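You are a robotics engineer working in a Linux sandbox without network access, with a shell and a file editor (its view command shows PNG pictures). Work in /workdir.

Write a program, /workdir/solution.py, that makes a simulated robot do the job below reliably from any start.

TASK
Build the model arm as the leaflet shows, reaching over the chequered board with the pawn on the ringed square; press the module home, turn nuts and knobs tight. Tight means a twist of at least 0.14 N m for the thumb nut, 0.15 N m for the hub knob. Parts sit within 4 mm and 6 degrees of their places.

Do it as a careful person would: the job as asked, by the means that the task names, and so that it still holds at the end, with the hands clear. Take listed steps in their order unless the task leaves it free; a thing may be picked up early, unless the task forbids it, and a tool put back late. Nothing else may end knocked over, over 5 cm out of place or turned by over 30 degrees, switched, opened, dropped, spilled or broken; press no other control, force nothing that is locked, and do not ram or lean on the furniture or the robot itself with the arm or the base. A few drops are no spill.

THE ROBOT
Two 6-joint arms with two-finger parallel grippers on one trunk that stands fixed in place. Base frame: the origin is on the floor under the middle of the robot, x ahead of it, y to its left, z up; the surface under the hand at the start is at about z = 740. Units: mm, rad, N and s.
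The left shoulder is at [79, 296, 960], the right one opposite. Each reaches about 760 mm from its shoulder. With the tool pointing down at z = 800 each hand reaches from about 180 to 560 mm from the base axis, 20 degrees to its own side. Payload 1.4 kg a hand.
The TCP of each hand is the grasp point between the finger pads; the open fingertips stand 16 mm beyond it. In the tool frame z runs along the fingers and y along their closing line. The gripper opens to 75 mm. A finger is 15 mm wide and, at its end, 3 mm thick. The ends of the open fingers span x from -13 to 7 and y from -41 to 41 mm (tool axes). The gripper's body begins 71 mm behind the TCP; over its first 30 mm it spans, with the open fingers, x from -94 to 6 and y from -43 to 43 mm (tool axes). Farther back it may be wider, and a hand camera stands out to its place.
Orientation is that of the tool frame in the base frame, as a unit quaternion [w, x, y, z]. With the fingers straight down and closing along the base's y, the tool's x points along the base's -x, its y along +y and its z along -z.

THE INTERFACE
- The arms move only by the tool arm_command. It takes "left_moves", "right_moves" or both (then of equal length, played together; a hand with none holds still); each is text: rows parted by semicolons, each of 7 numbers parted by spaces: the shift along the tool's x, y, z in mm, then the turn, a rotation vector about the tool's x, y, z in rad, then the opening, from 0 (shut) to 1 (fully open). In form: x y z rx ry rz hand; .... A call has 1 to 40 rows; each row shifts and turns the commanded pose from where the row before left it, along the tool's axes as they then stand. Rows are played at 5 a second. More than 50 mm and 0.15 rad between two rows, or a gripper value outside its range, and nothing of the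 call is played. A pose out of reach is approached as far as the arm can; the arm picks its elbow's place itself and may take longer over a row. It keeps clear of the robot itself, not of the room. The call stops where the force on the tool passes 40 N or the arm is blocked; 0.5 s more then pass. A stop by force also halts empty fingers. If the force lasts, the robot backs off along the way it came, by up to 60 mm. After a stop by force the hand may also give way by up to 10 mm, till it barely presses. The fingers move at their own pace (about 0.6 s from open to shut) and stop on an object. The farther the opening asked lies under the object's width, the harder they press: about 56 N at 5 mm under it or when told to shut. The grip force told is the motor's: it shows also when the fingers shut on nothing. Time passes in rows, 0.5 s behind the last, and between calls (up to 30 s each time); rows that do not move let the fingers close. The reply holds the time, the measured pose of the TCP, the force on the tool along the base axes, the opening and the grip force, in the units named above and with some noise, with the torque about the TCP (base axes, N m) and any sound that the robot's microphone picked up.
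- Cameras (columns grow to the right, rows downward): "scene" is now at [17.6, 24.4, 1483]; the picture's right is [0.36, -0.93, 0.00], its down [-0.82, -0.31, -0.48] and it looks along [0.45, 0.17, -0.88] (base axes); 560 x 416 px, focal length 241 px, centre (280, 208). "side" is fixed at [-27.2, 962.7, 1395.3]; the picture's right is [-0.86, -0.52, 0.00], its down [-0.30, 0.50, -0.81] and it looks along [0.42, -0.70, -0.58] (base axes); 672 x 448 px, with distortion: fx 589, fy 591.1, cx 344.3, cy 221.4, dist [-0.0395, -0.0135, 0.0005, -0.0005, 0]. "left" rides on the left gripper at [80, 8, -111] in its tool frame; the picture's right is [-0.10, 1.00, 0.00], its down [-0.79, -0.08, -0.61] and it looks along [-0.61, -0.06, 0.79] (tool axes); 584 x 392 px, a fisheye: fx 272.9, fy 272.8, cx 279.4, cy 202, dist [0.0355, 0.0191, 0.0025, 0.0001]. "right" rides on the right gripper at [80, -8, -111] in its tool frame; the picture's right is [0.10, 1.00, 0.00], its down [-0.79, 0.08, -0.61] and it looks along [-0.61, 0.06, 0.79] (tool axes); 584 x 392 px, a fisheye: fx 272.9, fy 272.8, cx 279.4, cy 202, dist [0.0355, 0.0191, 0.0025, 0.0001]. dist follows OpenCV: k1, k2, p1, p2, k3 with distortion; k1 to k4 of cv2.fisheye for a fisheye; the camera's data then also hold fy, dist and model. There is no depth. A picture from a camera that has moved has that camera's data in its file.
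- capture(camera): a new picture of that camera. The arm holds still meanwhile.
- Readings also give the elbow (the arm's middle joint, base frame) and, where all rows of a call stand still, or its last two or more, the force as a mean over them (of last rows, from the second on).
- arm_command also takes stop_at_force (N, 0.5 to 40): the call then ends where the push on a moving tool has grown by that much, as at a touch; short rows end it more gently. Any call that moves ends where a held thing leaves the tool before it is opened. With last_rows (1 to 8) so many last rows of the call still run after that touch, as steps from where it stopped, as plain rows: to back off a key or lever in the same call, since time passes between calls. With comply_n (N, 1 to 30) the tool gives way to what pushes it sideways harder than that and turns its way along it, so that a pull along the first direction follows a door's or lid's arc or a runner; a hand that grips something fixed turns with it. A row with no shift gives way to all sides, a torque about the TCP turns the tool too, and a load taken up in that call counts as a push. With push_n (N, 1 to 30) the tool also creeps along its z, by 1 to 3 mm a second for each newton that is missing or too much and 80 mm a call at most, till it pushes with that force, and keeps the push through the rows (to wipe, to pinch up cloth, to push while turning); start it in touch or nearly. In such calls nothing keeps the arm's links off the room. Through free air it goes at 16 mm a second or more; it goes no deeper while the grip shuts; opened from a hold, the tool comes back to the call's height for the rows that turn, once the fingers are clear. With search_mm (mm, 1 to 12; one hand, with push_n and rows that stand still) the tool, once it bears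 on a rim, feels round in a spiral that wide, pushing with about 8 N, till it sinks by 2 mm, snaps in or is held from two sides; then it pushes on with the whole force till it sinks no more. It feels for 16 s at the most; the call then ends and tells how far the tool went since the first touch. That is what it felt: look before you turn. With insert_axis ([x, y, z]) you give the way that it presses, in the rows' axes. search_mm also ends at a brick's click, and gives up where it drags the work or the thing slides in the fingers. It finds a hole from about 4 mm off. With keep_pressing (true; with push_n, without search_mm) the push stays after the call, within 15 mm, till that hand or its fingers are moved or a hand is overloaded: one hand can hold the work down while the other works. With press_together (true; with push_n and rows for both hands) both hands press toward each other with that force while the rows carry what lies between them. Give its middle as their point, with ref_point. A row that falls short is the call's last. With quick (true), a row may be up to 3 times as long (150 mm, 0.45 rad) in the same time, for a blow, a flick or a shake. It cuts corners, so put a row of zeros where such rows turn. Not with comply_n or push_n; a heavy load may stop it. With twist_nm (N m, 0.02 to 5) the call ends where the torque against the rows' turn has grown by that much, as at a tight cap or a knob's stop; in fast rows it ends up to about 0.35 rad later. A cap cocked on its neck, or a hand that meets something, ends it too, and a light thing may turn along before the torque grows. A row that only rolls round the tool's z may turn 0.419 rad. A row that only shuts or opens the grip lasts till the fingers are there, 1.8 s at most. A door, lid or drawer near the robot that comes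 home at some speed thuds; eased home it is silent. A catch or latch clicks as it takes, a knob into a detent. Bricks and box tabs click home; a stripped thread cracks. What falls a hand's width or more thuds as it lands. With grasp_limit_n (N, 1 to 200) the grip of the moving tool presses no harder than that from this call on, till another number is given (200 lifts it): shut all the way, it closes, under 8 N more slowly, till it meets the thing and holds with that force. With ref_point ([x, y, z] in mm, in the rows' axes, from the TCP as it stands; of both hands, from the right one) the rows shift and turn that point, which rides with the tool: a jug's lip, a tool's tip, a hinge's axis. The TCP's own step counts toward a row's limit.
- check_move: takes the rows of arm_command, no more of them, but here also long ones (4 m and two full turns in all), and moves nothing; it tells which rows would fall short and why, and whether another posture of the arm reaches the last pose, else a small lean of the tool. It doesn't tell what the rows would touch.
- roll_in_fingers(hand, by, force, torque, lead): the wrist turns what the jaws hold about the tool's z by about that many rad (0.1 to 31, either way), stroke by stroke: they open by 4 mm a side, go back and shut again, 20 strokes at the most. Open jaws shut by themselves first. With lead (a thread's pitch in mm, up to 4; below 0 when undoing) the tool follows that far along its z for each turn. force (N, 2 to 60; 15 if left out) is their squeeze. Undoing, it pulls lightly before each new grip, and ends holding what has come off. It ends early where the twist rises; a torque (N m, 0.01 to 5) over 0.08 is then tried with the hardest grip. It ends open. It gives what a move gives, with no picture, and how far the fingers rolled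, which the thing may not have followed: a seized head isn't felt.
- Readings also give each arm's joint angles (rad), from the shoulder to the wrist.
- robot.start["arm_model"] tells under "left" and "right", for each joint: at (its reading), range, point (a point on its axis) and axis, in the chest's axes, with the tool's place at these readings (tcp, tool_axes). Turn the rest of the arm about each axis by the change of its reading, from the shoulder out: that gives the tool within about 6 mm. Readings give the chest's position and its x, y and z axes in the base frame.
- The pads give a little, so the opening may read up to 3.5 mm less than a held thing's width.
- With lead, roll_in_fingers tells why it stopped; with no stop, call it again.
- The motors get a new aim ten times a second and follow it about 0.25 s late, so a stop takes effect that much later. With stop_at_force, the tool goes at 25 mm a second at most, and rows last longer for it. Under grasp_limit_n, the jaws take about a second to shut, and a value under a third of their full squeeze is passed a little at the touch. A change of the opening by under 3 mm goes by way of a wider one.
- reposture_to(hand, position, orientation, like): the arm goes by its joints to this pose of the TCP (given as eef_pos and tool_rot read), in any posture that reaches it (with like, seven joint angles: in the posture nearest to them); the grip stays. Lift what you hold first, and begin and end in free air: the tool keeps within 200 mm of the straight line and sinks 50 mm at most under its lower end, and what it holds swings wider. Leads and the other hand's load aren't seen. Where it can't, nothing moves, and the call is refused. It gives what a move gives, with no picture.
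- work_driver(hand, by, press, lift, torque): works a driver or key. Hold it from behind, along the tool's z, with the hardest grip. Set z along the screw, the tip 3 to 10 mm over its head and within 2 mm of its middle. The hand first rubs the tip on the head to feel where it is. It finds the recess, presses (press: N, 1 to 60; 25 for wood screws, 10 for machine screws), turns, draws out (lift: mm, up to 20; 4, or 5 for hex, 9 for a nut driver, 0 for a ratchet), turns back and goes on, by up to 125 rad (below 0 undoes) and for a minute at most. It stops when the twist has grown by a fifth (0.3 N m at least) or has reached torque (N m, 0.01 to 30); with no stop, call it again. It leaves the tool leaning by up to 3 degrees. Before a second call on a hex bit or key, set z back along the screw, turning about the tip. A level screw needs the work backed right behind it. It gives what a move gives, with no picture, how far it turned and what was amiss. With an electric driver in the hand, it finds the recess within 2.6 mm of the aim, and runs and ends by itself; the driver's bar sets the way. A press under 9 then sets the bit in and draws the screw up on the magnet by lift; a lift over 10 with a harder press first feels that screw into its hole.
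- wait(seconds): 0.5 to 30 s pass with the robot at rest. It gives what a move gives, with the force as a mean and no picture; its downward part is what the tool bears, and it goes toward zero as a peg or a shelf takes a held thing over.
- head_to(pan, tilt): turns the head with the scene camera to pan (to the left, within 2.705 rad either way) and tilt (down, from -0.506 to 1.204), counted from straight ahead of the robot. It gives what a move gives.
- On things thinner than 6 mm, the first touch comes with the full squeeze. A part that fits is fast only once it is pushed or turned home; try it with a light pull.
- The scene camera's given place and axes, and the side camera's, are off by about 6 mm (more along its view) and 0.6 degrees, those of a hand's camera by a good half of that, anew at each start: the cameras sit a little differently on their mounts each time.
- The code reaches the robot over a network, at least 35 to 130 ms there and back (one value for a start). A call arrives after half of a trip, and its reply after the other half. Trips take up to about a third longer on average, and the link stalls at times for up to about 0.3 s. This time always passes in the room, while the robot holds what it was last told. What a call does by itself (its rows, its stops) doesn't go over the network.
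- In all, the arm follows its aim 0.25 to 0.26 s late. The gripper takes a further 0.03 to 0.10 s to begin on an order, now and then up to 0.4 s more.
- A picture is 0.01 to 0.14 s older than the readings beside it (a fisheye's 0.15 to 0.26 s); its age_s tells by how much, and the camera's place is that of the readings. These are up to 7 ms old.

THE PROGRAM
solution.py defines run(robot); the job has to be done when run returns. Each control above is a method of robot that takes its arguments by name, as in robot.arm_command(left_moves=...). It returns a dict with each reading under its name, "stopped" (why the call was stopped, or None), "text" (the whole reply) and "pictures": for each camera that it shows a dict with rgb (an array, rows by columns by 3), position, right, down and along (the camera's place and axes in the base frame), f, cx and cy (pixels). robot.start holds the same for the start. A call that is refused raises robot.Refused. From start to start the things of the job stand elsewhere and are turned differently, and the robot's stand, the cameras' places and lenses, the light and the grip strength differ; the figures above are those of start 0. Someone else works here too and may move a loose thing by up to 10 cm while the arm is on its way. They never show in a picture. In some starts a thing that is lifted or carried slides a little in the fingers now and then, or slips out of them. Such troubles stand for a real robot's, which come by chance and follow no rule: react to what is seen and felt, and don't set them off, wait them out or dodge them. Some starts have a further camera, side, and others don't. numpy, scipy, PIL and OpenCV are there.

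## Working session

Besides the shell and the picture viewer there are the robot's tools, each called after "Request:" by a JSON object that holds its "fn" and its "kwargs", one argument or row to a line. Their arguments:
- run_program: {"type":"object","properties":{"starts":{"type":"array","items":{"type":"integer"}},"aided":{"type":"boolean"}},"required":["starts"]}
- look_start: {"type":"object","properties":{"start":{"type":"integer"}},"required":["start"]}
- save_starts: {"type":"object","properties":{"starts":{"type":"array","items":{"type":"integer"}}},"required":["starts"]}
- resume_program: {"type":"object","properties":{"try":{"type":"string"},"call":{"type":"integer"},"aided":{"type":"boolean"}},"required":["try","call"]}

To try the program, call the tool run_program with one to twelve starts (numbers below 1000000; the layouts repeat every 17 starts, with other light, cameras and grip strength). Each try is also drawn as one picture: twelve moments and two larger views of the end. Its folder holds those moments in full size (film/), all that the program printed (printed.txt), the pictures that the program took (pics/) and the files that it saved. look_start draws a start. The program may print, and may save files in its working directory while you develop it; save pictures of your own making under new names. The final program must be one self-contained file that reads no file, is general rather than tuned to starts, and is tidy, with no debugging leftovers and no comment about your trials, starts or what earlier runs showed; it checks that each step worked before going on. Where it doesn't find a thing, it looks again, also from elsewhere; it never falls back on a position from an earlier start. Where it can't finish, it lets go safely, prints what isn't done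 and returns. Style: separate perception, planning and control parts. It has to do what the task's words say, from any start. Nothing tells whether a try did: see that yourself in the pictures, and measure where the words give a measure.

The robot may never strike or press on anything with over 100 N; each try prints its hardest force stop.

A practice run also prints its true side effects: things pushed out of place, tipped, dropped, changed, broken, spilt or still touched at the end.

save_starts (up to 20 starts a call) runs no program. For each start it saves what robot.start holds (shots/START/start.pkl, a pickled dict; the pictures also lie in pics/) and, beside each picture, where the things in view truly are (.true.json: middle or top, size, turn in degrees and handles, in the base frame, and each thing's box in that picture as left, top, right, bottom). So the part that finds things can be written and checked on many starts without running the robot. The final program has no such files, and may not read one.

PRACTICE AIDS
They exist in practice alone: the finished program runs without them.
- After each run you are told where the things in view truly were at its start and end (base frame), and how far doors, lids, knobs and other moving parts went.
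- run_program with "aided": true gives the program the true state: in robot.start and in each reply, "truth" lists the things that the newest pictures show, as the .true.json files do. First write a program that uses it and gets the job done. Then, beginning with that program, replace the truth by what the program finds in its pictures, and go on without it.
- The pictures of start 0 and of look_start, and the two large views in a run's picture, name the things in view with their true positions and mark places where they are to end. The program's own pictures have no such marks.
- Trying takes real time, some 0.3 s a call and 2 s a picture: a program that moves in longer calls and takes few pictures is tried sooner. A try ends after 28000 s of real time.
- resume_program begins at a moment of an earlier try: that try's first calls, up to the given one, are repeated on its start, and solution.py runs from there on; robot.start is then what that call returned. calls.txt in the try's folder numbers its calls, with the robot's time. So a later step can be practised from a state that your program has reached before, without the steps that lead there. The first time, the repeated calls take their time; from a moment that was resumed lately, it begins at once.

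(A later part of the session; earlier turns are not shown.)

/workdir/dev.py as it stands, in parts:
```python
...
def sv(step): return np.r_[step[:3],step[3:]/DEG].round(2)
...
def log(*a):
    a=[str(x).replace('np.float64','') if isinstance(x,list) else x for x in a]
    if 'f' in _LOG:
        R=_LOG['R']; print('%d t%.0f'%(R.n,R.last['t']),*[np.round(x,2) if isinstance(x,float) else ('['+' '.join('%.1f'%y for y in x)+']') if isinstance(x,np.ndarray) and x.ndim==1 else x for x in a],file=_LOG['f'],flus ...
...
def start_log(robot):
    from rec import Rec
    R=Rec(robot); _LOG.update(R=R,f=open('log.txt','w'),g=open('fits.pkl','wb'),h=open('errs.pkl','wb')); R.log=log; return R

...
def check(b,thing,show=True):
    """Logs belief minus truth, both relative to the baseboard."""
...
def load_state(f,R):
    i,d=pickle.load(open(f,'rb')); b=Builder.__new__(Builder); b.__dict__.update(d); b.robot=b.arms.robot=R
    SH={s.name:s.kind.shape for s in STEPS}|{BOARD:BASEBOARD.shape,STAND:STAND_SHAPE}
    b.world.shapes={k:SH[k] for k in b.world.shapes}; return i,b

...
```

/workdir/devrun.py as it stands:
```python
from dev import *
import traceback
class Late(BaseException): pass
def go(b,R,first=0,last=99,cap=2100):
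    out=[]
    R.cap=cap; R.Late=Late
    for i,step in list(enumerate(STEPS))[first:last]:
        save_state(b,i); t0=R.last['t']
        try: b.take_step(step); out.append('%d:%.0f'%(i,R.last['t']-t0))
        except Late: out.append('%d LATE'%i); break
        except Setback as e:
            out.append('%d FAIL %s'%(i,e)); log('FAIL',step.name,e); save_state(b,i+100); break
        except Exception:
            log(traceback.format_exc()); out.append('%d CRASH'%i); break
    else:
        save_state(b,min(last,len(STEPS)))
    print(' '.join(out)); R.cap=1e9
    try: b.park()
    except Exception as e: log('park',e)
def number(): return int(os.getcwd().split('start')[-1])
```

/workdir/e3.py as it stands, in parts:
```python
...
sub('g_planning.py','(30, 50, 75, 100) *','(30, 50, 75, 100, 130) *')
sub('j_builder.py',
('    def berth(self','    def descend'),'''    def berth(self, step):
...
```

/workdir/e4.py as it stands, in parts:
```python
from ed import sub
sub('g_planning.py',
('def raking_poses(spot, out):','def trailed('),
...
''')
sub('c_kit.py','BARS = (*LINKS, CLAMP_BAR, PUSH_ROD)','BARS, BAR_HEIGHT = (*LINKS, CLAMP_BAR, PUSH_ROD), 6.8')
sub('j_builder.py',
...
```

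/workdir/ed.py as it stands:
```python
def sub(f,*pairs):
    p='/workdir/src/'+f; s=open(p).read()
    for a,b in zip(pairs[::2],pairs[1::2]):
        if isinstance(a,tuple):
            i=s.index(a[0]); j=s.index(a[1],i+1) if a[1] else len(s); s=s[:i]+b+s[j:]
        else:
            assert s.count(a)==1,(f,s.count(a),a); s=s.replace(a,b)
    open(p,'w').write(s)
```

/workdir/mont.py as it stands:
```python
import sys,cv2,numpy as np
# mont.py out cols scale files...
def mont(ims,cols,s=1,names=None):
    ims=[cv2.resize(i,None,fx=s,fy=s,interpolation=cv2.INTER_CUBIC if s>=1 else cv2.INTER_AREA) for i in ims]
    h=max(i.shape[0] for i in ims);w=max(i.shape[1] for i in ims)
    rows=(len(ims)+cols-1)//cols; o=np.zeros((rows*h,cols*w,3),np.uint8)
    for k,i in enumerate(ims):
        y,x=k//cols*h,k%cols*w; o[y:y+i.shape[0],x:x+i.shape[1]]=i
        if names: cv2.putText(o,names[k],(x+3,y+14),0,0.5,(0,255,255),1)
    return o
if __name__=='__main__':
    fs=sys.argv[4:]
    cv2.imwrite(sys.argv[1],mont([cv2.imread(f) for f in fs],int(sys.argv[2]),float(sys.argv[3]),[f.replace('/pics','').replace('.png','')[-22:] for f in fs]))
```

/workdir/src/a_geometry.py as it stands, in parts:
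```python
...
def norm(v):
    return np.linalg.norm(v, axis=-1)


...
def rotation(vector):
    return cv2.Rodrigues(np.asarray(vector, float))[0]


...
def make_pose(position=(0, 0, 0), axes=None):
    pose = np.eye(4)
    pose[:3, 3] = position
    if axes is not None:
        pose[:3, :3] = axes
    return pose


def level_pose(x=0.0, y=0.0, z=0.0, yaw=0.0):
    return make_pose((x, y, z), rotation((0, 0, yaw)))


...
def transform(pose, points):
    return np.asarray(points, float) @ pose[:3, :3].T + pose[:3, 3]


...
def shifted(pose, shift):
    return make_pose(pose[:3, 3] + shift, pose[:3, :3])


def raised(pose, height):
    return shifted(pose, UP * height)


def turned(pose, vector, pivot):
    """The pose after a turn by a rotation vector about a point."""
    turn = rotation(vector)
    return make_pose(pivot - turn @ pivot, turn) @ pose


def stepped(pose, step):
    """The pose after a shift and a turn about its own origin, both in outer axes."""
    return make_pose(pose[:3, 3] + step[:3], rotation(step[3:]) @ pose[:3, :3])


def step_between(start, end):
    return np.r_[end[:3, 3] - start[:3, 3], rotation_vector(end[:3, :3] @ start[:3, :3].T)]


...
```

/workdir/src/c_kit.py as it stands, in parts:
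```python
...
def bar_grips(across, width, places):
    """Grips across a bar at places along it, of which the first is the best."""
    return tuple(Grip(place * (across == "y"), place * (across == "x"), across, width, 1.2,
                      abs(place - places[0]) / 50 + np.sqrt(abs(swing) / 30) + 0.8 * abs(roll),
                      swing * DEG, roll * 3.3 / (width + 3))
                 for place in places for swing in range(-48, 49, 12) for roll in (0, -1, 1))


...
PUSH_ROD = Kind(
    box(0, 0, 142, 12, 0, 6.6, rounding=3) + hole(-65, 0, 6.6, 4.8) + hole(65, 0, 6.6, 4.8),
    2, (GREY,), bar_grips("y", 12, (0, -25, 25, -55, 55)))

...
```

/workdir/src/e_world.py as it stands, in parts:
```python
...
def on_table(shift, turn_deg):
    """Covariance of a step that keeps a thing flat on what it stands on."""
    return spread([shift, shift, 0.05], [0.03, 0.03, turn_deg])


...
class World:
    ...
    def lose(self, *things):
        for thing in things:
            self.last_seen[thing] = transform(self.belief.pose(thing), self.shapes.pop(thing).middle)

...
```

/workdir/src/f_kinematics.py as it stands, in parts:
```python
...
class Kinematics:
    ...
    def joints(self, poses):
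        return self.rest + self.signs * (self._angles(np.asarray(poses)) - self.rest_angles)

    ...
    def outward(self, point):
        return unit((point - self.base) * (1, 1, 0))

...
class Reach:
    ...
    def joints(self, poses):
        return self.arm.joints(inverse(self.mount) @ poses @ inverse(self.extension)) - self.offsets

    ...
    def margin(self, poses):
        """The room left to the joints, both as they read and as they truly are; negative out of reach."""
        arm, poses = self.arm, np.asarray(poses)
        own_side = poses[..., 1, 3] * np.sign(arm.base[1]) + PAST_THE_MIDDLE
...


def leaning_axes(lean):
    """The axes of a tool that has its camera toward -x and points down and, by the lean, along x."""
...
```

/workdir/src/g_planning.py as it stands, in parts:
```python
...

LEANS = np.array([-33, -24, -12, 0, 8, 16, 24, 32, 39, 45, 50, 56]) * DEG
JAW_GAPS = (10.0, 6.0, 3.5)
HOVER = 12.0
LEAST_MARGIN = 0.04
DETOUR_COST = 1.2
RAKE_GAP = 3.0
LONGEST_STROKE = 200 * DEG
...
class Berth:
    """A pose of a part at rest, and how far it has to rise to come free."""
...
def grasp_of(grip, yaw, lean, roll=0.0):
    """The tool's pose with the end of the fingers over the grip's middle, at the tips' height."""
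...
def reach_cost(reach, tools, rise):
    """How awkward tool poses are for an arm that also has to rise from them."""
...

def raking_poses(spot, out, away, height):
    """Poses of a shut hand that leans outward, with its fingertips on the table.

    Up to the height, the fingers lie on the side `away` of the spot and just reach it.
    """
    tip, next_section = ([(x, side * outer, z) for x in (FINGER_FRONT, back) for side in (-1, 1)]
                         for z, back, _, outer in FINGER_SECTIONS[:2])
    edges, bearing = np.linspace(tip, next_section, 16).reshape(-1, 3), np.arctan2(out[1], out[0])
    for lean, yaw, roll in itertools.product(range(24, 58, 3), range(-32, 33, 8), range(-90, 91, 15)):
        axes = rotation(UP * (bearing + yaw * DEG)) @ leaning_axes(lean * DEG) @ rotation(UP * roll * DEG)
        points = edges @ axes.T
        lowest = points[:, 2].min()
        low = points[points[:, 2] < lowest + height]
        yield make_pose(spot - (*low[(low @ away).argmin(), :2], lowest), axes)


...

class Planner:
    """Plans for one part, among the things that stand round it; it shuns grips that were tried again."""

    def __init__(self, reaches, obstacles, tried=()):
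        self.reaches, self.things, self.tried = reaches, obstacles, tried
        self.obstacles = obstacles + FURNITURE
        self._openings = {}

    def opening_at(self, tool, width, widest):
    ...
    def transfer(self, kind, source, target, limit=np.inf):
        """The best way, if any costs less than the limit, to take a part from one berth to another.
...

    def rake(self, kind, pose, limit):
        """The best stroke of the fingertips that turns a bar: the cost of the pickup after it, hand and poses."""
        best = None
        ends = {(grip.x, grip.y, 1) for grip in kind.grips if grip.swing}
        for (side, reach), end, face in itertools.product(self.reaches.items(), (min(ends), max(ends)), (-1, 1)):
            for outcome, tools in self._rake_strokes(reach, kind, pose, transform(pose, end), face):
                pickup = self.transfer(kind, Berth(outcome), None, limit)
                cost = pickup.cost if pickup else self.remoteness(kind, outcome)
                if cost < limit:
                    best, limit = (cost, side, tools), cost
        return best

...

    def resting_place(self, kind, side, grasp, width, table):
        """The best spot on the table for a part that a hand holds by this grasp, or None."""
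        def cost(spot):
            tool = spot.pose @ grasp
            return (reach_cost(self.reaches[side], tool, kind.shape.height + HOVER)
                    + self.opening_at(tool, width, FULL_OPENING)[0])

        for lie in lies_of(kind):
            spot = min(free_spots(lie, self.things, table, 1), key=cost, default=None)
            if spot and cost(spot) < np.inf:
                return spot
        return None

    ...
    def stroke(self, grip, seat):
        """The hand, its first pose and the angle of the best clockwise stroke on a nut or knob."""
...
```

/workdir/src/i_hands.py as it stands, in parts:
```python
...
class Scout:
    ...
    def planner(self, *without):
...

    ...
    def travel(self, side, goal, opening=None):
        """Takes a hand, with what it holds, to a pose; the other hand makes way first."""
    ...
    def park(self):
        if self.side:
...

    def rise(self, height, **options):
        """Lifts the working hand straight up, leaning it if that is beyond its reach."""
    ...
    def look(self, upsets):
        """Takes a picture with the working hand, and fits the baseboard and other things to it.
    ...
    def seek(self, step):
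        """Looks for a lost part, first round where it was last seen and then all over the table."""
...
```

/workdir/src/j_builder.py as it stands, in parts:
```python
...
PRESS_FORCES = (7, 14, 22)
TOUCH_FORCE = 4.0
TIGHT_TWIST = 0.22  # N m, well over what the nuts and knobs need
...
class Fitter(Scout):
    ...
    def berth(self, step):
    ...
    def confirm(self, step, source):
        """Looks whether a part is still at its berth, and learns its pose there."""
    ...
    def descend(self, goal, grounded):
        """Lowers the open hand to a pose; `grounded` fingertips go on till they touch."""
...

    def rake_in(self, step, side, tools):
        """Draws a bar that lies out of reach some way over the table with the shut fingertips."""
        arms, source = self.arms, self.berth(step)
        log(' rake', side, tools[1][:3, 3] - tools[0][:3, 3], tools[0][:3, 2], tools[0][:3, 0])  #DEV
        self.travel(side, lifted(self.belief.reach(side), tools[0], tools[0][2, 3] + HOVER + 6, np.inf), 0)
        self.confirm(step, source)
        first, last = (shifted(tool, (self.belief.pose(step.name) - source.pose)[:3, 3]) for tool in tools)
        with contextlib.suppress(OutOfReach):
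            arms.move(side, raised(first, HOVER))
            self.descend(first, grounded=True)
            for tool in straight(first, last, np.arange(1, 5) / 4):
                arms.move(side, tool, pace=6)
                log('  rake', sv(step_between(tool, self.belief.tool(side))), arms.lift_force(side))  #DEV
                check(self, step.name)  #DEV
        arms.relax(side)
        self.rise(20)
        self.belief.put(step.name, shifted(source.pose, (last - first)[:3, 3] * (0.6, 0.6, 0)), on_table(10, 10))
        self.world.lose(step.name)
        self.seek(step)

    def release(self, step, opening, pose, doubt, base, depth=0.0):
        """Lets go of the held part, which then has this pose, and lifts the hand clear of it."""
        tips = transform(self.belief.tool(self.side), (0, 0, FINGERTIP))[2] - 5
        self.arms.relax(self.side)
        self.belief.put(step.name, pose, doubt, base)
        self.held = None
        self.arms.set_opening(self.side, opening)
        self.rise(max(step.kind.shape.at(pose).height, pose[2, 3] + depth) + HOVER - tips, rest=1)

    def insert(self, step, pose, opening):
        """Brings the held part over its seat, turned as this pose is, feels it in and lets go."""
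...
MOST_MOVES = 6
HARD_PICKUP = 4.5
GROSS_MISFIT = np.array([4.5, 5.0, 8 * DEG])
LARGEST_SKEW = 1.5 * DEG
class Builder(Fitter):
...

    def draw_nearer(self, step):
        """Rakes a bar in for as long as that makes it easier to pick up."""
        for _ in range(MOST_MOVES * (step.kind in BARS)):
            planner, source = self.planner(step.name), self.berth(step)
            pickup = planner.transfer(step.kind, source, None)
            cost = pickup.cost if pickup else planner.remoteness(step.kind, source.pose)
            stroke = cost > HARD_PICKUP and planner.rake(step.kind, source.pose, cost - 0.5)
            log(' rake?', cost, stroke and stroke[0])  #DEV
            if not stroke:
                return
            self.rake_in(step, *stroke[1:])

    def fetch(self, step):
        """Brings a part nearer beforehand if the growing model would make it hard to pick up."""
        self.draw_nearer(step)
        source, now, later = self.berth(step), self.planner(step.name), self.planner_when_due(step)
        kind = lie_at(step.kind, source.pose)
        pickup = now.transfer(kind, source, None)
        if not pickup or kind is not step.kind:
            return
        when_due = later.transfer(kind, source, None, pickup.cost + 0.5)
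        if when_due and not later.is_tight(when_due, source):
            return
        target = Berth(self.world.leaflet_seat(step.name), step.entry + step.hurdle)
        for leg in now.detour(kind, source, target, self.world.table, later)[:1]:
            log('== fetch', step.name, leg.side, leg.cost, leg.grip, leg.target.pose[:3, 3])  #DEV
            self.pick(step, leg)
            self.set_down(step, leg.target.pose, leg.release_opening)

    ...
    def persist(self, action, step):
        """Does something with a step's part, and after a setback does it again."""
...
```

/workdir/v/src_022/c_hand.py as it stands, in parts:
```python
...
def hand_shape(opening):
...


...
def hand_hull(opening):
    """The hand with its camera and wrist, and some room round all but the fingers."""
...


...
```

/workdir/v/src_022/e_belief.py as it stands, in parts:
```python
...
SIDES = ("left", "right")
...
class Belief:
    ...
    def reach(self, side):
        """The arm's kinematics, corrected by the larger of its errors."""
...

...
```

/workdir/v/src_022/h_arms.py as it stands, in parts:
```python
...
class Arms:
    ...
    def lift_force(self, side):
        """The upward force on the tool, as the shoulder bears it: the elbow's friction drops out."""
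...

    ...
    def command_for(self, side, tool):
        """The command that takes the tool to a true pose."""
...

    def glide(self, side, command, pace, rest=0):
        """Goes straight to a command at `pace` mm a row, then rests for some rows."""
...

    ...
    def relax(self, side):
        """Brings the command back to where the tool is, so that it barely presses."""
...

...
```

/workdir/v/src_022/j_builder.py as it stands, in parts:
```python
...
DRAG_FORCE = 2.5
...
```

```bash
cd /workdir; cat > t68.py <<'EOF'
from dev import *
_,b=load_state('runs/023_start5/state_36.pkl',None); pl=b.planner('push rod')
Y=range(10,180,13)
for x,y in [(x,y) for y in eval(sys.argv[1]) for x in (680,705)]:
    o=[]
    for yaw in Y:
        P=level_pose(x,y,740,yaw*DEG)
        if pl.things.gap(PUSH_ROD.shape,P,3)<3: o.append('  x '); continue
        pk=pl.transfer(PUSH_ROD,Berth(P),None); o.append('%s%.1f'%(pk.side[0],pk.cost) if pk else '  - ')
    print('%3d %4d'%(x,y),' '.join(o),flush=True)
print('        ',' '.join('%4d'%y for y in Y))
EOF
timeout 500 python t68.py "(100,40,-20)" > v/a.txt & timeout 500 python t68.py "(-80,-140,-220)" > v/b.txt; wait; cat v/a.txt v/b.txt
```

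```text
680  100   x    x    x    x    x  l7.2   -    -    x    x    x    x    x    x 
705  100   x    x    x    -    -    -  l7.0 l5.9 l5.2 l5.8   x    x    x    x 
680   40   x    x    x    x    x    -    -    -    x    x    x    x    x    x 
705   40   x    x    x    -  r7.3   -    -    -    -    -    x    x    x    x 
680  -20   x    x    x    x    x    -  r7.4   -    x    x    x    x    x    x 
705  -20   x    x    x    -  r6.6   -    -    -    -    -    x    x    x    x 
           10   23   36   49   62   75   88  101  114  127  140  153  166  179
680  -80   x    x    x    x    -    -    -    -    x    x    x    x    x    x 
705  -80   x    x    x    -  r4.9   -    -    -    -    -    x    x    x    x 
680 -140   x    x    -  r5.1 r5.7 r5.9   -    -    x    x    x    x    x    x 
705 -140   x    x  r2.8 r3.4 r3.7 r3.9 r4.0 r6.9   -    -  r4.8   x    x    x 
680 -220 r3.5 r3.8   x    x    x    x    -    -    -    -  r3.6   x    x  r4.3
705 -220   x    x  r2.9 r3.8 r4.0 r5.1   -    -    -    -  r6.1 r3.4 r3.6   x 
           10   23   36   49   62   75   88  101  114  127  140  153  166  179
```

```bash
cd /workdir; cat > t71.py <<'EOF'
from dev import *
_,b=load_state('runs/023_start5/state_36.pkl',None)
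for s in SIDES:
    re=b.belief.reach(s); o=[]
    for lean in (0,16,24,32,36,39,42,45,50,56):
        G=grasp_of(PUSH_ROD.grips[0].__class__(0,0,'y',12,1.2),0,lean*DEG)
        r=max([r for r in range(400,800,2) if re.margin(level_pose(*(re.arm.base[:2]+(r,0)),740)@G)>.04],default=0)
        r2=max([r for r in range(400,800,2) if reach_cost(re,level_pose(*(re.arm.base[:2]+(r,0)),740)@G,17)<9],default=0)
        o.append('%d:%d/%d(cam %.0f)'%(lean,r,r2,hand_hull(20).at(G).solids[-3][:,2].min()))
    print(s,o)
print(re.arm.limits)
EOF
python t71.py
```

```text
left ['0:470/468(cam 115)', '16:540/538(cam 88)', '24:576/574(cam 71)', '32:610/610(cam 54)', '36:628/626(cam 44)', '39:640/638(cam 37)', '42:652/652(cam 30)', '45:662/662(cam 23)', '50:680/680(cam 11)', '56:700/700(cam -6)']
right ['0:486/484(cam 115)', '16:554/554(cam 88)', '24:590/588(cam 71)', '32:626/624(cam 54)', '36:642/642(cam 44)', '39:654/654(cam 37)', '42:666/666(cam 30)', '45:678/678(cam 23)', '50:696/696(cam 11)', '56:714/714(cam -6)']
[[-2.58  3.02]
 [-1.54  2.06]
 [ 0.38  3.05]
 [-1.54  1.54]
 [ 0.03  3.11]
 [-2.06  2.06]]
```

```bash
cd /workdir; python - <<'EOF'
from ed import sub
sub('c_kit.py','(0, -25, 25, -55, 55)','(0, -25, 25, -50, 50, -64, 64)','range(-48, 49, 12)','range(-60, 61, 12)')
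sub('g_planning.py','32, 39, 45, 50, 56]','32, 37, 41, 45, 50, 56]')
EOF
cat > t68.py <<'EOF'
from dev import *
_,b=load_state('runs/023_start5/state_36.pkl',None)
off=int(sys.argv[1])
for s in SIDES: b.belief.errors[s][3]+=off*DEG; b.belief.errors[s][18]+=off*3.85; b.belief.errors[s][20]+=-off*.8
pl=b.planner('push rod')
P0=level_pose(717,-6,740,99*DEG)
for sh in ((0,0),(-10,-40),(-10,-80),(-10,-130)):
  for piv in (70,35):
    o=[]
    for a in range(0,50,6):
        P=shifted(turned(P0,-UP*a*DEG,transform(P0,(piv,0,0))),(*sh,0))
        if pl.things.gap(PUSH_ROD.shape,P,3)<3: o.append('%18s'%'x'); continue
        pk=pl.transfer(PUSH_ROD,Berth(P),None); o.append('%18s'%('%s%.1f/%d/%d/%d%s'%(pk.side[0],pk.cost,pk.grip.x,round(pk.grip.swing/DEG),round(np.arcsin(-pk.grasp[2,0])/DEG),'R'*bool(pk.grip.roll)) if pk else '-'))
    print(sh,piv,''.join(o),flush=True)
EOF
timeout 500 python t68.py 0 > v/a.txt & timeout 500 python t68.py -3 > v/b.txt; wait; cat v/a.txt v/b.txt
```

```text
(0, 0) 70                  -                 -                 -                 -    r7.3/-64/0/50R                 -                 x                 x                 x
(0, 0) 35                  -                 -                 -                 -                 -                 -                 -                 -                 x
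(-10, -40) 70                  -  r7.2/-50/-36/50R   r5.9/-64/-36/50                 -    r6.2/-25/0/45R                 x                 x                 x                 x
(-10, -40) 35                  -  r6.6/-50/-36/50R                 -  r6.0/-25/-12/50R                 -                 -   r6.9/-25/12/50R                 x                 x
(-10, -80) 70   r7.3/-25/-48/45R                 -   r5.6/-25/-36/50    r4.9/0/-12/45R                 -                 -                 x                 x                 x
(-10, -80) 35   r7.3/-25/-48/45R                 -    r5.4/0/-24/50R                 -   r5.5/-25/-24/50                 -                 -     r5.0/0/12/45R                 x
(-10, -130) 70      r4.2/0/-60/50                 -   r6.1/50/-24/50R   r6.4/50/-12/50R                 -                 -                 -                 x                 x
(-10, -130) 35      r4.2/0/-60/50    r6.1/0/-48/41R     r4.0/0/-48/45                 -   r6.5/50/-12/50R  r6.2/-25/-48/37R     r4.2/0/-60/41    r5.3/0/-48/41R      r4.8/25/0/50
(0, 0) 70                  -                 -                 -                 -                 -                 -                 x                 x                 x
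(0, 0) 35                  -                 -                 -                 -                 -                 -                 -                 -                 x
(-10, -40) 70                  -  r7.9/-50/-36/50R                 -                 -                 -                 x                 x                 x                 x
(-10, -40) 35                  -                 -                 -                 -                 -                 -                 -                 x                 x
(-10, -80) 70                  -                 -    r6.6/0/-24/50R                 -                 -                 -                 x                 x                 x
(-10, -80) 35                  -                 -                 -                 -   r6.3/-25/-24/50                 -                 -     r6.3/0/12/50R                 x
(-10, -130) 70      r4.9/0/-60/50                 -                 -                 -                 -                 -                 -                 x                 x
(-10, -130) 35      r4.9/0/-60/50                 -     r5.3/0/-48/50                 -                 -                 -     r5.0/0/-60/41                 -                 -
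```

```bash
cd /workdir; cat > e4.py <<'EOF'
from ed import sub
sub('g_planning.py',
('def raking_poses(spot, out, away, height):','class Planner:'),
'''@cache
def fingertip_poses():
    """Poses of a shut hand that leans along x, more or less, with its lowest fingertip at the origin."""
    corners = hand_shape(0).corners
    tips = corners[corners[:, 2] > FINGERTIP - 1]
    turns = (rotation(UP * yaw * DEG) @ leaning_axes(lean * DEG) @ rotation(UP * roll * DEG)
             for lean in range(12, 58, 3) for yaw in range(-32, 33, 8) for roll in range(-90, 91, 15))
    return np.array([make_pose(-min(tips @ axes.T, key=UP.dot), axes) for axes in turns])


''',
'RAKE_GAP = 3.0','DRAG_STEP = 25.0',
('    def rake(self, kind, pose, limit):','    def resting_place('),
'''    def easier_place(self, kind, pose, limit):
        """The pose, if any, that a part can be slid straight to for a pickup that costs less than the limit."""
        best, room = None, self.things.gap(kind.shape, pose, 12)
        for heading in np.arange(36) * 10 * DEG:
            for steps in range(1, 10):
                moved = shifted(pose, rotation(UP * heading)[:, 0] * steps * DRAG_STEP)
                if self.things.gap(kind.shape, moved, room) < room:
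                    break
                pickup = self.transfer(kind, Berth(moved), None, limit - 0.15 * steps)
                if pickup:
                    best, limit = moved, pickup.cost + 0.15 * steps
        return best

    def drag(self, kind, pose, shift):
        """The hand and its poses for the stroke of a fingertip that slides a bar farthest along a shift."""
        shares = np.linspace(0, 1, int(norm(shift) / DRAG_STEP) + 2)[:, None]
        spots = dict.fromkeys((grip.x, grip.y, BAR_HEIGHT) for grip in kind.grips if grip.swing)
        strokes = [(side, self._trace(reach, transform(pose, spot) + shares * shift))
                   for spot in spots for side, reach in self.reaches.items()]
        return max(strokes, key=lambda stroke: len(stroke[1]))

    def _trace(self, reach, spots):
        """Poses, each much like the last, that have a fingertip on as many of the spots as can be."""
        path = []
        for spot in spots:
            tools = level_pose(*spot, np.arctan2(*reach.arm.outward(spot)[1::-1])) @ fingertip_poses()
            costs = reach_cost(reach, tools, HOVER)
            if path:
                costs[norm(norm((tools - path[-1])[:, :3, :3])) > 0.4] = np.inf
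            clear = (tools[i] for i in costs.argsort() if costs[i] < np.inf
                     and self.obstacles.gap(hand_hull(0), tools[i], 5) >= 5)
            tool = next(clear, None)
            if tool is None:
                break
            path.append(tool)
        return path

''')
sub('j_builder.py',
('    def draw_nearer(self, step):','    def fetch('),
'''    def draw_nearer(self, step):
        """Slides a bar that is hard to pick up to a place where that is easier."""
        def limit():
            pickup = self.planner(step.name).transfer(step.kind, self.berth(step), None)
            return pickup.cost - 0.3 if pickup else np.inf

        goal = None
        for _ in range(MOST_MOVES * (step.kind in BARS)):
            planner, pose, cost = self.planner(step.name), self.belief.pose(step.name), limit()
            if cost > HARD_PICKUP and (goal is None or norm((goal - pose)[:2, 3]) < 8):
                goal = planner.easier_place(step.kind, pose, cost)
            log(' drag?', cost, pose[:2, 3], None if goal is None else goal[:2, 3])  #DEV
            if cost <= HARD_PICKUP or goal is None:
                return
            side, tools = planner.drag(step.kind, pose, (goal - pose)[:3, 3] * (1, 1, 0))
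            if len(tools) < 2:
                return
            self.drag(step, side, tools)

''',
('    def rake_in(self, step, side, tools):','    def release('),
'''    def drag(self, step, side, tools):
        """Presses the shut fingertips on a bar and slides it along with them."""
        arms, belief, source = self.arms, self.belief, self.berth(step)
        log(' drag', side, tools[-1][:3, 3] - tools[0][:3, 3], tools[0][:3, 2], tools[0][:3, 0])  #DEV
        self.travel(side, raised(tools[0], HOVER), 0)
        self.confirm(step, source)
        tools = [shifted(tool, (belief.pose(step.name) - source.pose)[:3, 3]) for tool in tools]
        self.descend(tools[0], grounded=True)
        before = transform(belief.tool(side), UP * FINGERTIP)
        with contextlib.suppress(OutOfReach):
            for tool in tools:
                arms.glide(side, stepped(arms.command_for(side, tool), DRAG_FORCE * arms.sag(side, tool[:3, 3])), 6)
                log('  drag', sv(step_between(tool, belief.tool(side))), arms.lift_force(side))  #DEV
                check(self, step.name)  #DEV
        arms.relax(side)
        shift = (transform(belief.tool(side), UP * FINGERTIP) - before) * (1, 1, 0)
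        belief.put(step.name, shifted(belief.pose(step.name), shift), on_table(5, 5))
        self.rise(25)
        if not self.look({step.name: on_table(8, 10)})[step.name].good:
            self.world.lose(step.name)
            self.seek(step)

''',
'TOUCH_FORCE = 4.0','TOUCH_FORCE, DRAG_FORCE = 4.0, 2.5')
EOF
python e4.py; cat > t67.py <<'EOF'
from dev import *
_,b=load_state('runs/023_start5/state_36.pkl',None)
off=int(sys.argv[1]); P=level_pose(717,-6,740,99*DEG)
for s in SIDES: b.belief.errors[s][3]+=off*DEG; b.belief.errors[s][18]+=off*3.85; b.belief.errors[s][20]+=-off*.8
pl=b.planner('push rod'); t0=time.time()
G=pl.easier_place(PUSH_ROD,P,np.inf); pk=pl.transfer(PUSH_ROD,Berth(G),None)
print(G[:2,3],time.time()-t0,(pk.side,round(pk.cost,1),pk.grip.x,round(pk.grip.swing/DEG),pk.grip.roll,round(np.arcsin(-pk.grasp[2,0])/DEG)))
for k in range(4):
    sh=(G-P)[:3,3]
    if norm(sh)<8: break
    side,T=pl.drag(PUSH_ROD,P,sh); print(side,len(T),time.time()-t0)
    if len(T)<2: break
    for t in T: print('   ',transform(t,UP*16),np.arccos(-t[2,2])/DEG,t[:3,0],b.belief.reach(side).margin(t))
    P=shifted(P,sh*(len(T)-1)/(int(norm(sh)/25)+1))
EOF
timeout 550 python t67.py 0 > v/a.txt 2>&1 & timeout 550 python t67.py -3 > v/b.txt 2>&1; wait; cat v/a.txt v/b.txt
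```

```text
[695.29 117.1 ] 13.50760817527771 ('left', np.float64(4.8), -25, 36, 0.0, 50)
right 2 14.511091709136963
    [725.68 -62.87 750.23] 48.0 [ 0.53 -0.82 -0.19] 0.1379174638667536
    [721.01 -42.66 750.23] 48.0 [ 0.66 -0.72 -0.19] 0.05107021387602188
left 1 15.583396434783936
[695.29 117.1 ] 22.133514404296875 ('left', np.float64(6.2), -50, 36, 0.0, 50)
left 0 22.966458559036255
```

```bash
cd /workdir; cat > e4.py <<'EOF'
from ed import sub
sub('g_planning.py',
'DRAG_STEP = 25.0','DRAG_STEP, DRAG_STEP_COST, LONGEST_DRAG = 16.0, 0.06, 15',
('    def easier_place(self, kind, pose, limit):','    def _trace('),
'''    def drag(self, kind, pose, limit):
        """The hand and its poses for a stroke that slides a bar toward a pickup that costs less than the limit."""
        spots = transform(pose, sorted({(grip.x, grip.y, BAR_HEIGHT) for grip in kind.grips if grip.swing}))
        room = self.things.gap(kind.shape, pose, 10)

        def strokes(way):
            return ((side, self._trace(reach, spot + DRAG_STEP * np.array(way)))
                    for spot in spots for side, reach in self.reaches.items())

        best, ways, reached = [], [[(0, 0, 0)]], {(0, 0, 0)}
        for way in ways:
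            for turn in itertools.product((0, -1, 1), (0, -1, 1), [0] * (len(way) <= LONGEST_DRAG)):
                cell = tuple(np.add(way[-1], turn))
                moved = shifted(pose, DRAG_STEP * np.array(cell))
                if (cell not in reached and self.things.gap(kind.shape, moved, room) >= room
                        and any(len(tools) == 2 for _, tools in strokes([way[-1], cell]))):
                    reached.add(cell)
                    ways.append(way + [cell])
                    pickup = self.transfer(kind, Berth(moved), None, limit - DRAG_STEP_COST * len(way))
                    if pickup:
                        best, limit = ways[-1], pickup.cost + DRAG_STEP_COST * len(way)
            if limit < EASY_PICKUP:
                break
        log('  way', best[-1:], limit, len(ways))  #DEV
        return max(strokes(best), key=lambda stroke: len(stroke[1])) if best else None

''',
'self.obstacles.gap(hand_hull(0), tools[i], 5) >= 5','self.obstacles.gap(hand_hull(0), tools[i], 3) >= 3',
'DETOUR_COST = 1.2','DETOUR_COST = 1.2\nEASY_PICKUP, HARD_PICKUP = 3.2, 4.5')
sub('j_builder.py',
'HARD_PICKUP = 4.5\n','',
('        def limit():','    def fetch('),
'''        for _ in range(MOST_MOVES * (step.kind in BARS)):
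            planner, source = self.planner(step.name), self.berth(step)
            pickup = planner.transfer(step.kind, source, None)
            cost = pickup.cost if pickup else np.inf
            stroke = cost > HARD_PICKUP and planner.drag(step.kind, source.pose, cost - 0.3)
            if not stroke:
                return
            log(' drag?', cost, source.pose[:2, 3])  #DEV
            self.drag(step, *stroke)

''')
EOF
python e4.py; cat > t67.py <<'EOF'
from dev import *
import dev
dev.log=lambda *a: print(*a)
_,b=load_state('runs/023_start5/state_36.pkl',None)
off=int(sys.argv[1]); P=level_pose(717,-6,740,99*DEG)
for s in SIDES: b.belief.errors[s][3]+=off*DEG; b.belief.errors[s][18]+=off*3.85; b.belief.errors[s][20]+=-off*.8
pl=b.planner('push rod'); t0=time.time()
for k in range(5):
    pk=pl.transfer(PUSH_ROD,Berth(P),None); c=pk.cost if pk else np.inf
    print(P[:2,3],pk and (pk.side,round(pk.cost,1),pk.grip.x,round(pk.grip.swing/DEG),pk.grip.roll,round(np.arcsin(-pk.grasp[2,0])/DEG)))
    if c<4.5: break
    r=pl.drag(PUSH_ROD,P,c-.3)
    if not r: break
    side,T=r; print(side,len(T),time.time()-t0)
    for t in T: print('   ',transform(t,UP*16),np.arccos(-t[2,2])/DEG,t[:3,0],b.belief.reach(side).margin(t),flush=True)
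    C=hand_shape(0).corners; C=C[C[:,2]>15]; tip=lambda t:min(transform(t,C),key=UP.dot)
    P=shifted(P,tip(T[-1])-tip(T[0]))
EOF
timeout 550 python t67.py 0 > v/a.txt 2>&1 & timeout 550 python t67.py -3 > v/b.txt 2>&1; wait; cat v/a.txt v/b.txt
```

```text
[717.  -6.] None
  way [(np.int64(-1), np.int64(12), np.int64(0))] 4.5025060035354985 112
right 5 90.41660261154175
    [725.18 -62.43 748.92] 45.0 [ 0.57 -0.82 -0.  ] 0.14469714898017466
    [725.04 -46.47 748.92] 45.0 [ 0.59 -0.81 -0.  ] 0.09835851655089618
    [708.84 -30.53 748.92] 45.0 [ 0.62 -0.79 -0.  ] 0.17173805755623328
    [708.7  -14.58 748.92] 45.0 [ 0.63 -0.78 -0.  ] 0.12565279388455047
    [708.57   1.37 748.92] 45.0 [ 0.65 -0.76 -0.  ] 0.0601387856738788
[701.  58.] None
  way [(np.int64(-1), np.int64(14), np.int64(0))] 4.116817440489439 96
left 3 138.34673023223877
    [702.69  26.64 748.92] 45.0 [ 0.62  0.78 -0.  ] 0.09637898442293731
    [702.83  42.6  748.92] 45.0 [ 0.61  0.8  -0.  ] 0.14763473809062633
    [704.03  58.3  748.79] 42.0 [ 0.47  0.88 -0.  ] 0.08433916422163046
[701.  90.] ('left', np.float64(5.9), -50, 36, 0.0, 50)
  way [(np.int64(-1), np.int64(12), np.int64(0))] 3.9968174404894388 98
left 13 180.43097305297852
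    [698.28 143.81 749.66] 39.0 [-0.43 -0.89 -0.16] 0.1340849473988275
    [697.79 159.76 750.47] 39.0 [-0.34 -0.89 -0.31] 0.16248533773376939
    [697.51 176.68 749.46] 36.0 [-0.27 -0.95 -0.15] 0.15569083494605906
    [697.   193.41 748.52] 36.0 [-0.17 -0.98 -0.  ] 0.19888816980730237
    [696.05 209.95 748.38] 32.99999999999999 [-0.01 -1.   -0.  ] 0.1911877976786132
    [695.01 226.34 748.23] 29.99999999999999 [ 0.15 -0.99 -0.  ] 0.15761966586238266
    [694.84 242.39 748.23] 29.99999999999999 [ 0.18 -0.98 -0.  ] 0.17055955144185
    [694.66 258.43 748.23] 29.99999999999999 [ 0.2  -0.98 -0.  ] 0.18024601990425318
    [694.48 274.46 748.23] 29.99999999999999 [ 0.23 -0.97 -0.  ] 0.18704199572865185
    [694.3  290.49 748.23] 29.99999999999999 [ 0.25 -0.97 -0.  ] 0.19116729026038376
    [677.24 306.64 747.92] 24.000000000000004 [ 0.41 -0.91 -0.  ] 0.1454935181049417
    [677.06 322.64 747.92] 24.000000000000004 [ 0.43 -0.9  -0.  ] 0.14487239422325526
    [676.87 338.63 747.92] 24.000000000000004 [ 0.45 -0.89 -0.  ] 0.14423617626266427
[685. 282.] ('left', np.float64(3.3), 0, 60, 0.0, 41)
[717.  -6.] None
  way [] inf 1
```

```bash
cd /workdir; cat > t71.py <<'EOF'
from dev import *
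for off in (0,-3,-5):
    _,b=load_state('runs/023_start5/state_36.pkl',None)
    for s in SIDES: b.belief.errors[s][3]+=off*DEG; b.belief.errors[s][18]+=off*3.85; b.belief.errors[s][20]+=-off*.8
    pl=b.planner('push rod'); P=level_pose(717,-6,740,99*DEG)
    G=list(itertools.product(range(12,58,3),range(-32,33,8),range(-90,91,15)))
    for side,x in (('right',-64),('left',64)):
        re=pl.reaches[side]; spot=transform(P,(x,0,6.8))
        tools=level_pose(*spot,np.arctan2(*re.arm.outward(spot)[1::-1]))@fingertip_poses()
        m=re.margin(tools); k=0
        for i in np.argsort(-m)[:400]:
            g=pl.obstacles.gap(hand_hull(0),tools[i],6)
            if g>0.5 and m[i]>-.1:
                print(off,side,G[i],round(g,1),m[i].round(3),reach_cost(re,tools[i],12),re.joints(tools[i]),re.arm.joints(tools[i])); k+=1
                if k>3: break
EOF
python t71.py; sed -n 1,110p src/e_belief.py
```

```text
0 right (51, 16, -75) 0.7 0.202 1.801246537396121 [ 0.36  1.37  0.83  0.09  1.39 -1.45] [ 0.35  1.34  0.86  0.06  1.37 -1.48]
0 right (51, 32, -75) 0.9 0.158 1.8243644978481068 [ 0.29  1.4   0.73  0.23  1.13 -1.7 ] [ 0.28  1.38  0.77  0.2   1.11 -1.72]
0 right (54, 0, 60) 0.9 0.154 2.0660748369314965 [0.27 1.42 0.72 0.08 1.53 1.03] [0.26 1.39 0.77 0.04 1.51 1.  ]
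0 right (54, 16, -45) 1.3 0.154 2.062983850055057 [ 0.34  1.4   0.72  0.11  1.36 -0.93] [ 0.33  1.38  0.77  0.08  1.34 -0.95]
0 left (45, -8, 90) 4.5 0.129 1.5737453284980316 [ 0.41  1.43  0.67  0.34  1.5  -1.64] [ 0.42  1.31  0.9   0.15  1.51 -1.63]
0 left (51, -16, 45) 0.8 0.084 2.1979836729105373 [ 0.35  1.46  0.57  0.32  1.34 -0.98] [ 0.36  1.32  0.85  0.11  1.35 -0.96]
0 left (48, -16, 60) 2.4 0.072 2.049300282665369 [ 0.37  1.47  0.54  0.39  1.36 -1.24] [ 0.37  1.32  0.83  0.17  1.38 -1.23]
0 left (45, -16, 75) 4.4 0.069 1.8752122198207735 [ 0.37  1.47  0.53  0.44  1.38 -1.51] [ 0.38  1.32  0.83  0.22  1.39 -1.49]
-3 right (51, 16, -75) 0.7 0.124 2.000350944471802 [ 0.35  1.45  0.66  0.23  1.38 -1.46] [ 0.35  1.34  0.86  0.06  1.37 -1.48]
-3 right (51, 32, -75) 0.9 0.051 2.375912329310483 [ 0.29  1.52  0.49  0.4   1.13 -1.7 ] [ 0.28  1.38  0.77  0.2   1.11 -1.72]
-3 right (54, 16, -45) 1.3 0.046 2.618939836704459 [ 0.33  1.52  0.48  0.28  1.36 -0.93] [ 0.33  1.38  0.77  0.08  1.34 -0.95]
-3 right (54, 0, 60) 0.9 0.043 inf [0.26 1.54 0.48 0.25 1.53 1.02] [0.26 1.39 0.77 0.04 1.51 1.  ]
-3 left (45, -8, 90) 4.5 -0.028 inf [ 0.4   1.6   0.32  0.57  1.5  -1.65] [ 0.42  1.31  0.9   0.15  1.51 -1.63]
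-5 right (51, 16, -75) 0.7 0.045 inf [ 0.35  1.54  0.48  0.35  1.38 -1.46] [ 0.35  1.34  0.86  0.06  1.37 -1.48]
# =============================================================================
# Perception: where the hands and the parts are believed to be
# =============================================================================

SIDES = ("left", "right")

# How far an arm's true pose may be from its reading, as standard deviations.
JOINT_OFFSET = np.array([0.5, 0.7, 0.7, 3.0, 2.2, 2.4]) * DEG
JOINT_SAG = np.array([0.01, 0.1, 0.2, 0.8, 0.8, 0.5]) * DEG
JOINT_PLAY = np.array([0.08, 0.03, 0.03, 0.04, 0.06, 0.06]) * DEG
BASE_ERROR = np.r_[14, 7, 8, np.array([0.4, 1.0, 0.5]) * DEG]
LOCAL_ERROR = np.r_[0.6, 0.6, 0.6, np.full(3, 0.11) * DEG]
FLEX_ERROR = np.array([0.04, 0.03])
LENGTH_ERROR = 4.0
ARM_ERRORS = np.r_[JOINT_OFFSET, JOINT_SAG, JOINT_PLAY, BASE_ERROR, FLEX_ERROR, LENGTH_ERROR,
                   LOCAL_ERROR]
USUAL_FLEX = 0.12  # mm that the links yield, unseen by the motors, to 1 N from below
PLAY_TRAVEL = 0.004
MID_REACH_ERROR = 2.0  # in the middle of its reach an arm reads the tool's place this well


@dataclass
class Posture:
    """An arm as its motors tell it; `play` is the way (-1 to 1) that each joint went last."""
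    pose: np.ndarray
    joints: np.ndarray
    play: np.ndarray
    force: np.ndarray


class Belief:
    """A Kalman filter over the errors of the arms' readings and the poses of things.

    A thing's pose is kept in the base frame or, if it rides on a hand as a
    camera or a held part does, in that hand's tool frame.
    """

    def __init__(self, kinematics):
        self.kinematics = kinematics
        self.postures, self.poses, self.carriers = {}, {}, {}
        self.errors = {side: np.zeros(len(ARM_ERRORS)) for side in SIDES}
        self.rows = {side: np.arange(len(ARM_ERRORS)) + i * len(ARM_ERRORS)
                     for i, side in enumerate(SIDES)}
        self.covariance = np.diag(np.tile(ARM_ERRORS, 2) ** 2)
        self._tools = {}
        for side, arm in kinematics.items():
            middle = arm.pose_at(0, 370, 930, 0)
            rates = np.zeros((3, len(self.covariance)))
            rates[:, self.rows[side]] = self._true_tool(side, Posture(middle, arm.joints(middle), 0, 0 * UP))[1][:3]
            shared = rates @ self.covariance
            self.covariance -= shared.T @ np.linalg.solve(shared @ rates.T + np.eye(3) * MID_REACH_ERROR ** 2, shared)

    def _true_tool(self, side, posture):
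        """The tool's true pose at a posture, and its step per unit of each of the arm's errors."""
        arm = self.kinematics[side]
        offset, sag, play, others = np.split(self.errors[side], [6, 12, 18])
        _, load, nominal = arm.jacobian_and_load(posture.joints)
        jacobian, _, bent = arm.jacobian_and_load(posture.joints + offset + sag * load
                                                  + play * posture.play)
        tool = bent @ inverse(nominal) @ posture.pose
        shifts = np.c_[posture.force * (1, 1, 0), posture.force * UP, tool[:3, 2]]
        rest = np.c_[step_carrier(tool[:3, 3] - arm.base), np.eye(6, 3) @ shifts, np.eye(6)]
        return (stepped(raised(tool, USUAL_FLEX * posture.force[2]), rest @ others),
                np.c_[jacobian, jacobian * load, jacobian * posture.play, rest])

    def _posture_after(self, side, pose, joints, force):
        last = self.postures.get(side, Posture(pose, joints, np.zeros(6), force))
        play = (last.play + (joints - last.joints) / PLAY_TRAVEL).clip(-1, 1)
        return Posture(pose, joints, play, force)

    def arm_moved(self, side, pose, joints, force=np.zeros(3)):
        posture = self._posture_after(side, pose, joints, force)
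        step = step_between(self.postures.get(side, posture).pose, pose)
        travel = norm(step[:3]) + 150 * norm(step[3:])
        kept = np.exp(-travel / 200 - 0.03 * min(travel, 1))
        local = self.rows[side][-6:]
        self.errors[side][-6:] *= kept
        self.covariance[local] *= kept
        self.covariance[:, local] *= kept
        self.covariance[local, local] += (1 - kept ** 2) * LOCAL_ERROR ** 2
        self.postures[side] = posture
        self._tools[side] = self._true_tool(side, posture)

    def tool(self, side, posture=None):
        return (self._true_tool(side, posture) if posture else self._tools[side])[0]

    def reading_for(self, side, tool):
        """The pose that the arm will read when its tool truly has this pose."""
        reading = stepped(tool, step_between(self.tool(side), self.postures[side].pose))
        for _ in range(2):
            joints = self.kinematics[side].joints(reading)
            if not np.isnan(joints).any():
                posture = self._posture_after(side, reading, joints, np.zeros(3))
                reading = stepped(reading, step_between(self.tool(side, posture), tool))
        return reading

    def reach(self, side):
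        """The arm's kinematics, corrected by the larger of its errors."""
        arm = self.kinematics[side]
        offset, sag, _, base, _, length, _ = np.split(self.errors[side], [6, 12, 18, 24, 26, 27])
        return Reach(arm, offset + sag * arm.jacobian_and_load(self.postures[side].joints)[1],
                     shifted(turned(np.eye(4), base[3:], arm.base), base[:3]), level_pose(z=length[0]))

    def pose(self, thing):
        side = self.carriers.get(thing)
        return self.tool(side) @ self.poses[thing] if side else self.poses[thing]

    def _rates(self, thing, point):
        """The step of a thing or a hand, referred to a point, per unit of each state."""
        rates = np.zeros((6, len(self.covariance)))
```

```bash
cd /workdir; python - <<'EOF'
from ed import sub
sub('g_planning.py','self.obstacles.gap(hand_hull(0), tools[i], 3) >= 3','self.obstacles.gap(hand_hull(0), raised(tools[i], 3), 2) >= 2')
EOF
cat > solution.py <<'EOF'
import sys; sys.path.insert(0,'/workdir')
from devrun import *
def run(robot):
    R=start_log(robot); i,b=load_state('/workdir/runs/023_start5/state_36.pkl',R); R.cap=650; R.Late=Late
    try:
        st=STEP_OF['push rod']; b.persist(b.fetch,st); print('rod',b.belief.pose('push rod')[:3,3]); b.park(); return
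    except Late: print('late')
    except Exception: print(traceback.format_exc()[-900:])
EOF
```

```text
(no output)
```

Request:
{"fn": "resume_program", "kwargs": {
  "try": "023_start5",
  "call": 36,
  "aided": true
}}

```text
start 5: the program ran to its end; ended at 554 s after 142 calls; force stops 0; side effects: none; picture: runs/024_start5/film.png
truly, at the start (base frame, mm): chequered baseboard middle [551.0, 35.0, 777.0], turned -91.0 degrees; model pawn middle [383.0, 258.0, 752.0], turned -83.0 degrees; driver board middle [377.0, 424.0, 748.0], turned 7.0 degrees; battery pack middle [446.0, 316.0, 749.0], turned 28.0 degrees; shoulder servo middle [391.0, 157.0, 776.0], turned -34.0 degrees; clamp bar middle [447.0, 519.0, 743.0], turned 114.0 degrees; servo horn middle [373.0, 22.0, 748.0], turned -154.0 degrees; upper arm middle [580.0, 416.0, 763.0], turned -173.0 degrees; counterweight middle [395.0, -37.0, 747.0], turned -68.0 degrees; counterweight middle [396.0, -264.0, 747.0], turned -18.0 degrees; elbow servo middle [491.0, -254.0, 776.0], turned -139.0 degrees; servo horn middle [472.0, -163.0, 748.0], turned 148.0 degrees; forearm middle [447.0, -356.0, 749.0], turned -14.0 degrees; finger servo middle [484.0, -461.0, 758.0], turned -73.0 degrees; model gripper middle [583.0, -175.0, 799.0], turned -79.0 degrees; push rod middle [717.0, -6.0, 743.0], turned 99.0 degrees
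truly, at the end (base frame, mm): chequered baseboard middle [551.0, 35.0, 777.0], turned -91.0 degrees; model pawn middle [383.0, 258.0, 752.0], turned -83.0 degrees; driver board middle [377.0, 424.0, 748.0], turned 7.0 degrees; battery pack middle [446.0, 316.0, 749.0], turned 28.0 degrees; shoulder servo middle [391.0, 157.0, 776.0], turned -34.0 degrees; clamp bar middle [447.0, 519.0, 743.0], turned 114.0 degrees; servo horn middle [373.0, 22.0, 748.0], turned -154.0 degrees; upper arm middle [580.0, 416.0, 763.0], turned -173.0 degrees; counterweight middle [395.0, -37.0, 747.0], turned -68.0 degrees; counterweight middle [396.0, -264.0, 747.0], turned -18.0 degrees; elbow servo middle [491.0, -254.0, 776.0], turned -139.0 degrees; servo horn middle [472.0, -163.0, 748.0], turned 148.0 degrees; forearm middle [447.0, -356.0, 749.0], turned -14.0 degrees; finger servo middle [484.0, -461.0, 758.0], turned -73.0 degrees; model gripper middle [583.0, -175.0, 799.0], turned -79.0 degrees; push rod middle [722.0, -12.0, 743.0], turned 96.0 degrees
rod [720.88  34.62 740.  ]
```

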